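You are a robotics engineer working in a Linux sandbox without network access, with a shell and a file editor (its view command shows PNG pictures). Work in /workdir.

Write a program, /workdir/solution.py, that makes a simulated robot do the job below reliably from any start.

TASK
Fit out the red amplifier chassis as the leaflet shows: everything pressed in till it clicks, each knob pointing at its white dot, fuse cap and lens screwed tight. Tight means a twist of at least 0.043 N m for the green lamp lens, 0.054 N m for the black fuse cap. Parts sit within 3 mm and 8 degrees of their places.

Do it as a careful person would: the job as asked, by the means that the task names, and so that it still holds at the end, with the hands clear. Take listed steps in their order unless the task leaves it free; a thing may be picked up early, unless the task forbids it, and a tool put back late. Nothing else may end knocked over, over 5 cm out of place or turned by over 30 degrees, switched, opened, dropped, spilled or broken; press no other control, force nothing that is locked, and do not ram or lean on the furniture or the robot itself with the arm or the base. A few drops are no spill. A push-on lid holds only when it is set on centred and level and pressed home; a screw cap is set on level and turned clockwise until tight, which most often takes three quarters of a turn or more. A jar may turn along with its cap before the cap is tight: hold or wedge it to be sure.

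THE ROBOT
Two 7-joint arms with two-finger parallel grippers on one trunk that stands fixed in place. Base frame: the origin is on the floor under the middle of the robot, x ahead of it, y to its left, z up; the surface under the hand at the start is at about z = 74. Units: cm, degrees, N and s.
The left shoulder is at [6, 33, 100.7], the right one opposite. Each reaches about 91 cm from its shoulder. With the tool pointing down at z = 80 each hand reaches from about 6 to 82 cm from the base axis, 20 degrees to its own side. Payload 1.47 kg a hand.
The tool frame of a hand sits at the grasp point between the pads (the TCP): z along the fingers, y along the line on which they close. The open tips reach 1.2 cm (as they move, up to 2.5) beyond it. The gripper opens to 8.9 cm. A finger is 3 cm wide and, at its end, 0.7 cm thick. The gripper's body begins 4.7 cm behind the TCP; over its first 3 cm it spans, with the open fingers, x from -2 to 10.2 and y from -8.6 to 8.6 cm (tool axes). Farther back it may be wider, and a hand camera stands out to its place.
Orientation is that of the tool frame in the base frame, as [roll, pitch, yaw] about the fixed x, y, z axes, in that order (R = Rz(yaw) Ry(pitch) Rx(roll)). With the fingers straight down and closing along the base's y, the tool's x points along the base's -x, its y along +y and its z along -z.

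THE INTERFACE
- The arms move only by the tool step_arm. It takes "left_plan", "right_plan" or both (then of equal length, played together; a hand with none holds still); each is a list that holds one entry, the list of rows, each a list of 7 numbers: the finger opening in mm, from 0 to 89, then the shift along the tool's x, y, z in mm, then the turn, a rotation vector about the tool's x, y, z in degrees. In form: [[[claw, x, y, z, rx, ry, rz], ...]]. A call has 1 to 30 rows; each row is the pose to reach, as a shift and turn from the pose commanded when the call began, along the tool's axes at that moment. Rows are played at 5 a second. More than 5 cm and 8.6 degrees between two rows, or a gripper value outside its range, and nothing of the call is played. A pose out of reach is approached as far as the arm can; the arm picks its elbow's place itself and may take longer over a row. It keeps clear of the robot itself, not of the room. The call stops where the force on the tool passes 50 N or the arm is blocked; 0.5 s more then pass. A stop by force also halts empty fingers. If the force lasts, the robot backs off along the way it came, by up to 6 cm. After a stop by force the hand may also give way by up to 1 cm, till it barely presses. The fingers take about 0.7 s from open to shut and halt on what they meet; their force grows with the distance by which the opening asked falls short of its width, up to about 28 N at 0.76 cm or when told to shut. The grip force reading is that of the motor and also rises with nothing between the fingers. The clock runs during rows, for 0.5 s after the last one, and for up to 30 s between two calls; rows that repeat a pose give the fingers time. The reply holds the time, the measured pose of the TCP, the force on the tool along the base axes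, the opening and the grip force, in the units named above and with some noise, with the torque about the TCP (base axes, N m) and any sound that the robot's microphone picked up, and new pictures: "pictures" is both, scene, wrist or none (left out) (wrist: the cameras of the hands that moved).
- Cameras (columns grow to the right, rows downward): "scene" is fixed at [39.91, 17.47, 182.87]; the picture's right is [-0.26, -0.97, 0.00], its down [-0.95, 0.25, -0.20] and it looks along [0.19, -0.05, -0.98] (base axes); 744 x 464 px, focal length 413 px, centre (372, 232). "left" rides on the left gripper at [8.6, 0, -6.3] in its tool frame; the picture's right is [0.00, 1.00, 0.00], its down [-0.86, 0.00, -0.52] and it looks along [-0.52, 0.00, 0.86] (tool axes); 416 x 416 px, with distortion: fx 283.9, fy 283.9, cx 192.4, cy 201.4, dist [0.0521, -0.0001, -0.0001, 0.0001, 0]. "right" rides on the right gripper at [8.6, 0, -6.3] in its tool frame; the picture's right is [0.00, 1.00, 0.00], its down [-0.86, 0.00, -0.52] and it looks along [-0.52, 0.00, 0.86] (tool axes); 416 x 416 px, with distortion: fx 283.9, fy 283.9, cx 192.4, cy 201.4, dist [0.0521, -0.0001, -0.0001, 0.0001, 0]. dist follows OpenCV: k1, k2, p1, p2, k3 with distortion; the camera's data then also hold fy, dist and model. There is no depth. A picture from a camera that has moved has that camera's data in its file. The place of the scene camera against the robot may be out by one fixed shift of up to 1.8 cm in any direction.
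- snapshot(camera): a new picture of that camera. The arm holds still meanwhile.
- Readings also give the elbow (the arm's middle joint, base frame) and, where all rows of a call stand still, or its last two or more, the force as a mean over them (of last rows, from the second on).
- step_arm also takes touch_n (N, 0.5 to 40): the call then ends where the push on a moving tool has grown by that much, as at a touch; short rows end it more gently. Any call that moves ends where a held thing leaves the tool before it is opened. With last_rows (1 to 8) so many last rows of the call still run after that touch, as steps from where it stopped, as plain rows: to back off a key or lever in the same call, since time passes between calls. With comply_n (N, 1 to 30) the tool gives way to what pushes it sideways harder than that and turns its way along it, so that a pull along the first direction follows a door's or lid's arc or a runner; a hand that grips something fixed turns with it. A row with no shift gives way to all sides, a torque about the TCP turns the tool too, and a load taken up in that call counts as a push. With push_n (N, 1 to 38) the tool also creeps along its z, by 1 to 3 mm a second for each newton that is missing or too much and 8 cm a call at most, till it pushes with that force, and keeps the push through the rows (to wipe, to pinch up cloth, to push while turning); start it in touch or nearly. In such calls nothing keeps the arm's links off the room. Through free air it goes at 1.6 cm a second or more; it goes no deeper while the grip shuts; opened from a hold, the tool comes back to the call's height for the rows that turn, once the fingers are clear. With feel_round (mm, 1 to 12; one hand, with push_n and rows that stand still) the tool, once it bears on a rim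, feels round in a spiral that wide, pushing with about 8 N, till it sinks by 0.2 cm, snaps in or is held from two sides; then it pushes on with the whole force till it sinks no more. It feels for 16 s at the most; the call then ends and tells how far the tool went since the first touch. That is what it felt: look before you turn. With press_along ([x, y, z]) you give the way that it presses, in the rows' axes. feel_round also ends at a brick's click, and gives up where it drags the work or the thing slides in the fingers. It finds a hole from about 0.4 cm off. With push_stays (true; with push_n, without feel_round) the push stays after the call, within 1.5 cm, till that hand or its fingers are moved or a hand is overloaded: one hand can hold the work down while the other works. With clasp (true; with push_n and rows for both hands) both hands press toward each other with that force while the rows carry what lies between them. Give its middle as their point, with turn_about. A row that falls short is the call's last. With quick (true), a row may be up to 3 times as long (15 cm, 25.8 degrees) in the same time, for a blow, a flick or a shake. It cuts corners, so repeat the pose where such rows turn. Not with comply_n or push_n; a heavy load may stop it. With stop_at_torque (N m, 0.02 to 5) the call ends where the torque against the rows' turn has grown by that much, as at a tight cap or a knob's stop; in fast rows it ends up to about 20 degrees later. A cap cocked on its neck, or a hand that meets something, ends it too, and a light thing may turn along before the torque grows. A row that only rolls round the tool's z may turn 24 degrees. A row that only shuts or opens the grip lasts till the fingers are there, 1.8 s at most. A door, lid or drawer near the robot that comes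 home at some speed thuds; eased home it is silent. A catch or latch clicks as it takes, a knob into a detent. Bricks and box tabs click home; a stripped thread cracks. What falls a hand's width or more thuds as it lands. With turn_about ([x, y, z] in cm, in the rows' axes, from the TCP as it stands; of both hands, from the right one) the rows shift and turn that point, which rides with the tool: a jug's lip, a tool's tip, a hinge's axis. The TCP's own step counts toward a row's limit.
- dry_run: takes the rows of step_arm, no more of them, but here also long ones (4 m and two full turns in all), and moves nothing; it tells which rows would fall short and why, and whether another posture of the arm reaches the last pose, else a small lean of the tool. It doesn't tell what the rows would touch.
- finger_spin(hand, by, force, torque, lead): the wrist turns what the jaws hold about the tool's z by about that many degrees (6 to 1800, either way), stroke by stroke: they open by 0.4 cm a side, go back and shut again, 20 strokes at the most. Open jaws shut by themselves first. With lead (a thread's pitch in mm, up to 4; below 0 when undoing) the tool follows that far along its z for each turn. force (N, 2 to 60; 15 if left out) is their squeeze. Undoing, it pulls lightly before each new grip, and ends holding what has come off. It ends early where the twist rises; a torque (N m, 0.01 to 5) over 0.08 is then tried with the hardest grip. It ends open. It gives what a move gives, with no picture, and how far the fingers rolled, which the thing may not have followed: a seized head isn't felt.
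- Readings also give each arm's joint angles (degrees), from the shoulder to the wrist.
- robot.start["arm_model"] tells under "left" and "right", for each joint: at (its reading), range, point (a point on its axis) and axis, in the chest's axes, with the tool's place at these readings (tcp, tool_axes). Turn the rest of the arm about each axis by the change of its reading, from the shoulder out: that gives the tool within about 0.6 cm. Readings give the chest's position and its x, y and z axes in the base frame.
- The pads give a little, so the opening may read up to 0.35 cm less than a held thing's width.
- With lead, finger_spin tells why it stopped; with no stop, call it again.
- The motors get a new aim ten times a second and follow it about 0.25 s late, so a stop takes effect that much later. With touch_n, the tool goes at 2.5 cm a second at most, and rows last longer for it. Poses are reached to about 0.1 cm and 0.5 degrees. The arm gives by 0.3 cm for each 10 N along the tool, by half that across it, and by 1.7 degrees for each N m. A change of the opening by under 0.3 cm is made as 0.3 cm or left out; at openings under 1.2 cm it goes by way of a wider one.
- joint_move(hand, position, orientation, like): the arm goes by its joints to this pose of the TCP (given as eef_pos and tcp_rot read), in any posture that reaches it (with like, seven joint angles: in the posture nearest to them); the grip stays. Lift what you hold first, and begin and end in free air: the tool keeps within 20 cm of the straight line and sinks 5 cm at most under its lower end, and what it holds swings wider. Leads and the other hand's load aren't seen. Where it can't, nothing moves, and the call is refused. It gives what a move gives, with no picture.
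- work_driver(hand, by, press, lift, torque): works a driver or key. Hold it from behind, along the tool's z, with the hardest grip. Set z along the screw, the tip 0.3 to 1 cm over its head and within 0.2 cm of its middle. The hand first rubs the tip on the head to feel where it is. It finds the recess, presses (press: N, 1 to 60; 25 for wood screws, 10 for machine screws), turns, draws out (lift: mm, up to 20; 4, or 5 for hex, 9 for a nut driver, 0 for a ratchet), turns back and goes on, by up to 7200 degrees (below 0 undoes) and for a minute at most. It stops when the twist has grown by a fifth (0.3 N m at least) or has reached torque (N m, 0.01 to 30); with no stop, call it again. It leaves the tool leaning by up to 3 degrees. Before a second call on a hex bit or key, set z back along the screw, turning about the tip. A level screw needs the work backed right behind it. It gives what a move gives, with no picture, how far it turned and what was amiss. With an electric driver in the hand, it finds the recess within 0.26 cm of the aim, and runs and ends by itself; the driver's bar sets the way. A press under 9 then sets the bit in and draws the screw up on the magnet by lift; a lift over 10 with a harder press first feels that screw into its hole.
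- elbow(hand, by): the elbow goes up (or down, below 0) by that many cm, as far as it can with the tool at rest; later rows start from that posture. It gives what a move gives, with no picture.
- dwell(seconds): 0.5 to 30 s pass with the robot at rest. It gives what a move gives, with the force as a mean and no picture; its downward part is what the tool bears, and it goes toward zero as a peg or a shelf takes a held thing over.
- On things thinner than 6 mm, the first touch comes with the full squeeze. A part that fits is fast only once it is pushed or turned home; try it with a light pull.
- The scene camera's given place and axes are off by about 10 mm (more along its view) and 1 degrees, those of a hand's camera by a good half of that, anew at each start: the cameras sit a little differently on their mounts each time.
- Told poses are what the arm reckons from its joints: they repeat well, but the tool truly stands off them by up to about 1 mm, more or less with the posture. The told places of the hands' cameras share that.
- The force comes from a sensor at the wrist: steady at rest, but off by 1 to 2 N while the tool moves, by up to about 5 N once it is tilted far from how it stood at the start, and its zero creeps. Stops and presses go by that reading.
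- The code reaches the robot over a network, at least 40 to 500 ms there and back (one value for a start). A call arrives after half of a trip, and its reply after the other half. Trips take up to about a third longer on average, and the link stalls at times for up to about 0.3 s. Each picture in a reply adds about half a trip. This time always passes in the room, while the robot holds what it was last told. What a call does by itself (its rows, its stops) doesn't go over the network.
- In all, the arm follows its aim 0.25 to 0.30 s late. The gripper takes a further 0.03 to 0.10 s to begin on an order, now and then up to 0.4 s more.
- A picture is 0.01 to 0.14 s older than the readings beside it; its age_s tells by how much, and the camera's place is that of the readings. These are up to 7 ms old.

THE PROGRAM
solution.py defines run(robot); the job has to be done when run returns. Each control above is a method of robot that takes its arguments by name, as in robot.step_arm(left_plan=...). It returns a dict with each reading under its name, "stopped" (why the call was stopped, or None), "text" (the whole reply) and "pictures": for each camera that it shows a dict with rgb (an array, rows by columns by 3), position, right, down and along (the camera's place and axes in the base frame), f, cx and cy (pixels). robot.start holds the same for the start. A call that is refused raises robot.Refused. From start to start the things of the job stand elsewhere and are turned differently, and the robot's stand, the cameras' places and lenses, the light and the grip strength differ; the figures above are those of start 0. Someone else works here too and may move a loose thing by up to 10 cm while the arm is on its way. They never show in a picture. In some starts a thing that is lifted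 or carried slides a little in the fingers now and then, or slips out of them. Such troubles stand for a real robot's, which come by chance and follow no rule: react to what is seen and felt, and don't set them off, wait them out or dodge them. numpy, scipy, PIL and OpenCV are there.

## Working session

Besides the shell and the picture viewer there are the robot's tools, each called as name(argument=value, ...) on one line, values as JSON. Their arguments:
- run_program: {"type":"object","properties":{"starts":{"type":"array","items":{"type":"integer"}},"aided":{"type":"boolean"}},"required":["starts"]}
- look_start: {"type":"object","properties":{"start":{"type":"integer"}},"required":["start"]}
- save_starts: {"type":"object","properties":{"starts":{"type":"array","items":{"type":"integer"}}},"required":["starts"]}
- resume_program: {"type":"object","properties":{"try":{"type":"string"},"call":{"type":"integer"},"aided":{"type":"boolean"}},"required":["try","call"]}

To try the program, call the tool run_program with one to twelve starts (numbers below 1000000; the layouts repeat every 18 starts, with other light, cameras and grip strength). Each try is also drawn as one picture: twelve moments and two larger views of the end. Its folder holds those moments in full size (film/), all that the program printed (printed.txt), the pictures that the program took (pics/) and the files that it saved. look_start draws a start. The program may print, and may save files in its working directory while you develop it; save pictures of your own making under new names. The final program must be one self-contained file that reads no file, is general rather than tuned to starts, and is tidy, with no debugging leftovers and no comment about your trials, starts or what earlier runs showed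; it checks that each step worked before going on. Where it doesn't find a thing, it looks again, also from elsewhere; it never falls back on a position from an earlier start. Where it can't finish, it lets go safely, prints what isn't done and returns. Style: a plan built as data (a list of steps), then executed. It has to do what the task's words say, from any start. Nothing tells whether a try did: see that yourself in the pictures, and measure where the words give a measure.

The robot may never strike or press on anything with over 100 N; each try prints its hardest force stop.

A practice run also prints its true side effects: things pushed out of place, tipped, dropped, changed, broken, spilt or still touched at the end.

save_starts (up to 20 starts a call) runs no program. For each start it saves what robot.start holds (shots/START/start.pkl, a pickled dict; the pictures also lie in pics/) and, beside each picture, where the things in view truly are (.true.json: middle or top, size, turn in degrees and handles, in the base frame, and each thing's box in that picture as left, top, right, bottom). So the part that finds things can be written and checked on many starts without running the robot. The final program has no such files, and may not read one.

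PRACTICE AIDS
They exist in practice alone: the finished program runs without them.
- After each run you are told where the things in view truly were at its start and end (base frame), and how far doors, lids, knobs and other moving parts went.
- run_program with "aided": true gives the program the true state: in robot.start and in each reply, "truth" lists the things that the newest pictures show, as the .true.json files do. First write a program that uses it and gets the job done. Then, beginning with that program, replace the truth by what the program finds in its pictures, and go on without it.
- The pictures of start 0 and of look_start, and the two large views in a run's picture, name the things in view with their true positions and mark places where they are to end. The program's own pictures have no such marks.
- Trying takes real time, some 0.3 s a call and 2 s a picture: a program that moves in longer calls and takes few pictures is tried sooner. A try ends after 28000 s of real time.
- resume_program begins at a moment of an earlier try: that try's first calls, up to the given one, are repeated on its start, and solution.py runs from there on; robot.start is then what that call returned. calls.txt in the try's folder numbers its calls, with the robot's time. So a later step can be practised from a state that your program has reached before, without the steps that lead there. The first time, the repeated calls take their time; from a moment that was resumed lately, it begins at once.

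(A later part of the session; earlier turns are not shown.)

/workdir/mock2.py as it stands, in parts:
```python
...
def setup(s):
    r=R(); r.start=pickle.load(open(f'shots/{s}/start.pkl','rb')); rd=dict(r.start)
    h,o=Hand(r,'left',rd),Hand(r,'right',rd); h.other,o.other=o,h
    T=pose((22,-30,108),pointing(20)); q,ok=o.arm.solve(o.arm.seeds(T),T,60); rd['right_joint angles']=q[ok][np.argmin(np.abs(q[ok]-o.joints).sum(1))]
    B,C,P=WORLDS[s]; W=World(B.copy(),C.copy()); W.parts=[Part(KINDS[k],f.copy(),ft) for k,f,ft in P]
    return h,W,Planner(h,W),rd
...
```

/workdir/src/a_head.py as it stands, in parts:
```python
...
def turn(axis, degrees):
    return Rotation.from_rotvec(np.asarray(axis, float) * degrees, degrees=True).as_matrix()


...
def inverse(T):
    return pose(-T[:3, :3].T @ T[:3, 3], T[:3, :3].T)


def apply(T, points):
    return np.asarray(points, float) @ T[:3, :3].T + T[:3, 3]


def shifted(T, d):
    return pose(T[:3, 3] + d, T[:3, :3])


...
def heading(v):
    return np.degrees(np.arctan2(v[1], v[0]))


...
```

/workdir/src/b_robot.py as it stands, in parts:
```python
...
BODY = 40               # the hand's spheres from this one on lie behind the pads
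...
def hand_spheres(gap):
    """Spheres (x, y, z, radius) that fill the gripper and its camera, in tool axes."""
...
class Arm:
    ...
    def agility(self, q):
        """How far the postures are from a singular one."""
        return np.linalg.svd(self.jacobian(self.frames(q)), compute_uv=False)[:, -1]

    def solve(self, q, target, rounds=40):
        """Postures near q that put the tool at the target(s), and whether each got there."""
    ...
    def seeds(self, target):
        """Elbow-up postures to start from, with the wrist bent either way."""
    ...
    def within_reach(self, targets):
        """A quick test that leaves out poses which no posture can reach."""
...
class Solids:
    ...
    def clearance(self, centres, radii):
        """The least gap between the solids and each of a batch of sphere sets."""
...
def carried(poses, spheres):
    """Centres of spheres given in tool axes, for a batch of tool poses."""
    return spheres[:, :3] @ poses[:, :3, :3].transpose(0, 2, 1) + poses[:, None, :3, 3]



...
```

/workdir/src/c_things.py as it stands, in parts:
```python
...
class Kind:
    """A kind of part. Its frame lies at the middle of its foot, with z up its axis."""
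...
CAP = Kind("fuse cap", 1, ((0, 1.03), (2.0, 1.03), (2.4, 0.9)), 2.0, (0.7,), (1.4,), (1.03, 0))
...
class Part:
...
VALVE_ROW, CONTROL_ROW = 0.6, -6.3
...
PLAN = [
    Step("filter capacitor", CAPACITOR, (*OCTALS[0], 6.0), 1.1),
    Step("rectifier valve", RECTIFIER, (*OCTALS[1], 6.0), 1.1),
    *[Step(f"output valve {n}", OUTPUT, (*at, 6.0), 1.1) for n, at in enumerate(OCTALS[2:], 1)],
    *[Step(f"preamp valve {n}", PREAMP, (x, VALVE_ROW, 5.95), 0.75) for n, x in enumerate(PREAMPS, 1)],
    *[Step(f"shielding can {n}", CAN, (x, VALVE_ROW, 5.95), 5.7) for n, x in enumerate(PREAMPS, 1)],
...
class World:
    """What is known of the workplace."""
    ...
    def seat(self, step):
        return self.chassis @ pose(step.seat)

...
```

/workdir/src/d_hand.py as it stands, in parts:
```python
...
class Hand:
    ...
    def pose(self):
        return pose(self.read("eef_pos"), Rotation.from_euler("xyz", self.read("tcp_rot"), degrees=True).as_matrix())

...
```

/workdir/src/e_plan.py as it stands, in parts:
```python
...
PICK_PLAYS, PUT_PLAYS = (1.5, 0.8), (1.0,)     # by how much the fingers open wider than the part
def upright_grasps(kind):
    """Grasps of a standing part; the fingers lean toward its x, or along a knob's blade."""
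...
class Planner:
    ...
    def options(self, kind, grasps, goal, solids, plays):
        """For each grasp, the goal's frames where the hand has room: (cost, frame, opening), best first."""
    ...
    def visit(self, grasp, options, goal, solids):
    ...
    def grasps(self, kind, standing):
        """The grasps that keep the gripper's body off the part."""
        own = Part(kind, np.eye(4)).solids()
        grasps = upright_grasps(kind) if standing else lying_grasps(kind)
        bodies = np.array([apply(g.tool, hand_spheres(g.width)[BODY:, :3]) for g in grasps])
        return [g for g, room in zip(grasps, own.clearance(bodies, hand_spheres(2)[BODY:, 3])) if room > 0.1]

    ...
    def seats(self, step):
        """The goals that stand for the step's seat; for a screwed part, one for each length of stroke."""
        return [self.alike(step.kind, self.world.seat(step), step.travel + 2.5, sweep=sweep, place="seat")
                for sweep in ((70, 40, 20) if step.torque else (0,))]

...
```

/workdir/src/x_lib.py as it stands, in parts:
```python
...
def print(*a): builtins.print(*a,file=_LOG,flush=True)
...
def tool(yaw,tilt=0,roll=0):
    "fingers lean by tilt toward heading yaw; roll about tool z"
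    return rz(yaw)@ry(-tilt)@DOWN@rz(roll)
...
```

```bash
cd /workdir; cut -c1-200 runs/024_start25/log.txt
```

```text
overview 0.8 0.7
mount [-0.3   0.28 -0.04] [ 0.74  0.27 -0.01] chassis [80.12 15.83 74.02] 84.46 err [0.02 0.13] 0.5
q None
q [16.56 52.83 -1.85 47.87  1.5  79.32 99.63]
short 0.19778810728499668
  grip t 83.6 [72.66, 14.25, 83.01] F [1.4, -0.4, 0.6] T [0.12, 0.57, 0.05] gap 4.59 27.6 
  pull (-0.5, 0, 0) t 85.2 [72.64, 14.26, 82.99] F [17.3, -3.8, 0.3] T [0.29, 0.56, 0.22] gap 4.59 27.9 
  pull (-0.5, 0, 0) t 86.8 [72.42, 14.31, 82.97] F [25.7, -4.1, -2.5] T [-0.52, -0.52, -0.03] gap 4.59 27.3 
  pull (-0.5, 0, 0) t 88.5 [71.99, 14.41, 83.0] F [26.9, -3.5, -3.9] T [0.13, -0.33, -0.19] gap 4.59 28.2 
  pull (-0.5, 0, 0) t 90.2 [71.52, 14.48, 83.02] F [28.5, -2.5, -2.2] T [-0.05, 0.26, -0.66] gap 4.59 28.3 
  pull (0, 1, 0) t 92.4 [71.24, 14.57, 83.04] F [23.8, -10.0, -3.7] T [0.09, -0.28, -0.54] gap 4.59 27.9 
  pull (0, 1, 0) t 94.7 [71.0, 14.76, 83.08] F [21.8, -17.4, -0.6] T [-0.4, 0.11, -0.66] gap 4.59 28.2 
  pull (0, 1, 0) t 96.9 [70.68, 15.08, 83.13] F [17.7, -23.6, -0.6] T [-0.14, 0.59, -0.52] gap 4.59 28.2 
  pull (0, 1, 0) t 99.2 [70.42, 15.55, 83.17] F [10.1, -27.5, 0.2] T [-0.52, 0.39, -0.84] gap 4.59 27.7 
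  pull (0, 1, 0) t 101.5 [70.26, 16.21, 83.22] F [8.1, -29.7, 0.0] T [-0.5, 0.25, -0.8] gap 4.59 27.9 
  pull (0, 1, 0) t 103.7 [70.18, 17.25, 83.25] F [8.2, -29.0, -5.5] T [-0.49, -0.12, -0.88] gap 4.59 28.0 
  pull (0, 1, 0) t 106.0 [70.13, 17.91, 83.26] F [7.0, -31.7, -4.7] T [-0.47, -0.07, -0.75] gap 4.59 28.2 
  open t 107.8 [70.37, 21.24, 83.25] F [-0.2, 0.1, 0.4] T [0.0, -0.04, 0.01] gap 6.29 0.1 
  chassis [ 0.1  -0.01] 0.05 err [-0.08  0.12] 0.4
chassis [77.32 17.32 74.02] 80.4375
```

```bash
cd /workdir; cat > dbg2.py <<'E'
from mock2 import *
def hard(h,W,C):
    T=World(W.bench,C); PL=Planner(h,T); out=''
    for step in PLAN:
        if step.seat[1]==CONTROL_ROW:
            solids=T.solids(); G=PL.grasps(step.kind,True); r='-'
            for goal in PL.seats(step):
                if any(o and PL.visit(g,o,goal,solids) for g,o in zip(G,PL.options(step.kind,G,goal,solids,PUT_PLAYS))): r=str(goal.sweep//10) if goal.sweep else '+'; break
            out+=r
        T.parts.append(Part(step.kind,T.seat(step),True))
    return out
def job(s):
    h,W,PL,rd=setup(s); c=apply(inverse(W.bench),W.chassis[:3,3]); o=[f'L{s} bench {W.bench[:2,3]} ch {c[:2]} {heading(W.chassis[:3,0]):.0f} tr {[np.linalg.norm(apply(W.chassis,(x,7.3,0))[:2]-(6,33)).round(1) for x in (-2.3,13.7)]} now {hard(h,W,W.chassis)}']
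    for x in (17,15,13):
        o.append(f'  x{x}: '+' '.join(f'y{y}:'+hard(h,W,W.bench@pose((x,y,0),turn(Z,90))) for y in (20,24,28,32)))
    return '\n'.join(o)
if __name__=='__main__':
    for o in Pool(2).imap(job,(2,7,16,1)): print(o,flush=True)
E
OMP_NUM_THREADS=1 timeout 570 python3 dbg2.py
```

```text
L2 bench [62.5 -8. ] ch [22.1 22.7] 100 tr [np.float64(75.1), np.float64(69.3)] now --------
  x17: y20:+------+ y24:+------+ y28:+----+-+ y32:-----+-+
  x15: y20:+------+ y24:+----+-+ y28:+---++++ y32:+---++++
  x13: y20:+2---+++ y24:+2--++++ y28:+2-+++++ y32:+2-+++++
L7 bench [57.5 -3. ] ch [22.59 18.84] 85 tr [np.float64(69.2), np.float64(68.2)] now -------+
  x17: y20:+4--++++ y24:+22+++++ y28:+2-+++++ y32:+2-+++++
  x15: y20:+4-+++++ y24:+22+++++ y28:+22+++++ y32:+2-+++++
  x13: y20:+2-+++++ y24:+7-+++++ y28:+22+++++ y32:+4-+++++
L16 bench [57.5  2. ] ch [25.29 19.87] 92 tr [np.float64(70.9), np.float64(69.1)] now --------
  x17: y20:+4-+++++ y24:+2-+++++ y28:+2-+++++ y32:+2-+++++
  x15: y20:+4-+++++ y24:+2-+++++ y28:+2-+++++ y32:+2-+++++
  x13: y20:+7-+++++ y24:+22+++++ y28:+42+++++ y32:+2-+++++
L1 bench [52.5 -3. ] ch [19.5  24.94] 88 tr [np.float64(60.1), np.float64(59.2)] now +22+++++
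  x17: y20:+77+++++ y24:+77+++++ y28:+72+++++ y32:+7-+++++
  x15: y20:+77+++++ y24:+77+++++ y28:+77+++++ y32:+77+++++
  x13: y20:+77+++++ y24:+77+++++ y28:+77+++++ y32:+77+++++
```

```bash
cd /workdir; cat > dbg3.py <<'E'
from mock2 import *
for s,x,y in ((2,13,24),(7,15,24)):
    h,W,PL,rd=setup(s); T=World(W.bench,W.bench@pose((x,y,0),turn(Z,90))); PL=Planner(h,T)
    T.parts=[Part(st.kind,T.seat(st),True) for st in PLAN[:12]]; solids=T.solids(); seat=T.seat(PLAN[12]); print(s,np.linalg.norm(seat[:2,3]-(6,33)))
    for low in (0.7,1.3):
      K=Kind('c',1,CAP.outline,2.0,(low,))
      for g in upright_grasps(K)[2:12]:
        row=''
        for a in range(-90,91,10):
            F=pose(seat[:3,3],turn(Z,a)); t=F@g.tool; sp=hand_spheres(3.0)
            c=min(solids.clearance(carried(shifted(t,k*Z)[None],sp[BODY:]),sp[BODY:,3])[0] for k in (0,1.5,3))
            if c<0.35: row+='#'; continue
            if not h.arm.within_reach(t[None])[0]: row+='.'; continue
            q,ok=h.arm.solve(h.arm.seeds(t),t,50); row+=str(int(h.arm.agility(q[ok]).max())) if ok.any() else ','
        print(low,round(np.degrees(np.arccos(-g.tool[2,2]))),'r0  ' if g.tool[0,0]>0 else 'r180',row,end=' | ' if g.tool[0,0]>0 else '\n')
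E
OMP_NUM_THREADS=1 timeout 570 python3 dbg3.py
```

```text
2 75.80164905857919
0.7 8 r0   #####..#####..##### | 0.7 8 r180 #####...###..######
0.7 15 r0   ################### | 0.7 15 r180 ######34###4#######
0.7 22 r0   ################### | 0.7 22 r180 ########6#6########
0.7 30 r0   ################### | 0.7 30 r180 ###################
0.7 40 r0   ##################. | 0.7 40 r180 ##################.
1.3 8 r0   ####...........#### | 1.3 8 r180 ####....###...#####
1.3 15 r0   ######3#####3###### | 1.3 15 r180 ######344#443######
1.3 22 r0   ################### | 1.3 22 r180 #######66666#######
1.3 30 r0   ################### | 1.3 30 r180 ###################
1.3 40 r0   ##################. | 1.3 40 r180 ##################.
7 73.00746537170016
0.7 8 r0   #####33#####43##### | 0.7 8 r180 #####334###44######
0.7 15 r0   ################### | 0.7 15 r180 ######55###6#######
0.7 22 r0   ################### | 0.7 22 r180 ########7#7########
0.7 30 r0   ################### | 0.7 30 r180 ###################
0.7 40 r0   ##################. | 0.7 40 r180 ##################.
1.3 8 r0   ####23344444433#### | 1.3 8 r180 ####2333###433#####
1.3 15 r0   ######5#####6###### | 1.3 15 r180 ######556#665######
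1.3 22 r0   ################### | 1.3 22 r180 #######77777#######
1.3 30 r0   ################### | 1.3 30 r180 ###################
1.3 40 r0   ##################. | 1.3 40 r180 ##################.
```

```bash
cd /workdir; cut -c1-150 runs/021_start24/log.txt | awk '/== shielding can 1/{exit} 1' | grep '==\|touch\|feel\|heard\|RESULT\|TROUBLE' | sed 's/ T \[[^]]*\]//; s/the force on.*/TOUCH/; s/it sank.*/SANK/'
```

```text
== filter capacitor | filter capacitor [ 60.04 -14.11  75.85] stands False 105 -> bench [58.62 25.47 75.85] x [ 0.96 -0.14 -0.26] gap 5.0 0
  touch [ 0.02  0.   -0.03] t 210.6 [54.8, 26.02, 77.09] F [-0.1, -0.2, 0.5] gap 3.47 24.0 TOUCH
  RESULT #34 err [0.   0.19 0.05] tilt 90 yaw -11 real 128s
== filter capacitor | filter capacitor [54.92 25.85 75.85] stands False 45 -> seat [84.03 29.26 80.1 ] x [ 0.71 -0.03  0.71] gap 5.0 0
  touch [-0.   -0.02  0.85] t 263.6 [82.79, 29.29, 85.8] F [-0.3, -0.3, 0.1] gap 3.47 25.0 TOUCH
    heard  snap
  feel [ 0.75  0.02 -1.19] t 269.8 [82.62, 29.19, 83.42] F [-0.9, 0.1, 2.2] gap 3.4 25.2 SANK
  RESULT #39 err [0.03 0.06 0.05] tilt 0 yaw -102 real 166s
== rectifier valve | rectifier valve [62.59  3.72 79.8 ] stands True 30 -> seat [79.48 -5.02 80.1 ] x [ 0.77 -0.4   0.5 ] gap 5.4 0
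  touch [0.06 0.01 0.91] t 319.4 [79.16, -4.79, 88.37] F [-0.3, -0.2, 0.7] gap 3.73 26.7 TOUCH
    heard  snap
  feel [ 0.4  -0.18 -0.01] t 323.4 [79.34, -5.02, 87.44] F [-3.0, 1.5, 1.6] gap 3.73 27.1 SANK
  RESULT #45 err [-0.12  0.08  0.1 ] tilt 2 yaw 13 real 199s
== output valve 1 | output valve [62.43 10.34 78.9 ] stands True 22 -> seat [79.07  2.97 80.1 ] x [ 0.86 -0.35  0.37] gap 4.45 0
  touch [-0.05  0.01  1.01] t 369.9 [78.71, 3.08, 87.69] F [-0.9, 0.2, 0.1] gap 2.92 23.6 TOUCH
    heard  snap
  feel [ 0.06 -0.01 -0.03] t 374.1 [78.75, 3.09, 86.65] F [-3.0, 1.0, 1.0] gap 2.92 22.6 SANK
  RESULT #51 err [-0.03  0.07  0.1 ] tilt 1 yaw -4 real 233s
== output valve 2 | output valve [62.48 16.96 78.9 ] stands True 15 -> seat [78.69 10.46 80.1 ] x [ 0.92 -0.29  0.26] gap 4.45 0
  touch [-0.03  0.01  0.91] t 424.2 [78.48, 10.54, 87.55] F [0.0, 0.0, 0.4] gap 2.88 23.7 TOUCH
    heard  snap
  feel [-0.03 -0.02 -0.06] t 428.2 [78.54, 10.48, 86.58] F [-3.6, 1.2, 2.5] gap 2.88 23.4 SANK
  RESULT #57 err [-0.01  0.06  0.1 ] tilt 0 yaw -4 real 267s
== preamp valve 1 | preamp valve [62.5  23.12 77.8 ] stands True 8 -> seat [77.66 30.44 80.05] x [ 0.99 -0.04  0.14] gap 3.56 0
  touch [-0.03 -0.02  0.76] t 478.0 [77.51, 30.42, 85.35] F [0.1, -0.1, 0.3] gap 2.0 27.1 TOUCH
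    heard  snap
  feel [-0.01 -0.01  0.01] t 485.4 [77.33, 30.36, 84.59] F [-0.7, 0.1, 1.8] gap 2.0 27.1 SANK
  RESULT #63 err [ 0.06  0.04 -0.  ] tilt 2 yaw 7 real 306s
== preamp valve 2 | preamp valve [53.13 34.73 75.1 ] stands False 64 -> seat [77.98 24.24 80.05] x [ 0.44 -0.05  0.9 ] gap 3.56 0
  touch [-0.02 -0.02  0.66] t 539.9 [75.82, 24.49, 84.03] F [0.1, -0.3, 1.0] gap 2.03 27.0 TOUCH
    heard  snap
  feel [ 0.49 -0.08 -0.14] t 549.4 [75.74, 24.57, 82.74] F [-3.7, 0.3, 2.4] gap 2.03 28.2 SANK
  RESULT #69 err [-0.02  0.04  0.1 ] tilt 0 yaw -100 real 356s
== preamp valve 3 | preamp valve [69.93 39.68 75.1 ] stands False 90 -> bench [57.82 25.58 75.1 ] x [ 0.99 -0.14  0.  ] gap 3.56 0
  touch [ 0.05 -0.04  0.03] t 600.6 [54.95, 25.96, 76.77] F [0.2, -0.3, 0.4] gap 2.03 23.7 TOUCH
  RESULT #75 err [-0.1  -0.41  0.1 ] tilt 90 yaw 169 real 391s
== preamp valve 3 | preamp valve [55.12 26.37 75.1 ] stands False 45 -> seat [78.3  18.05 80.05] x [ 0.69 -0.14  0.71] gap 3.56 0
  touch [ 0.   -0.01  0.78] t 649.3 [76.26, 18.44, 84.5] F [-0.6, -0.6, 0.8] gap 2.0 25.2 TOUCH
    heard  snap
  feel [ 0.54 -0.1  -0.04] t 653.8 [76.14, 18.48, 83.21] F [-2.0, -0.6, 2.4] gap 2.0 25.3 SANK
  RESULT #80 err [-0.    0.05  0.1 ] tilt 0 yaw -85 real 431s
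```

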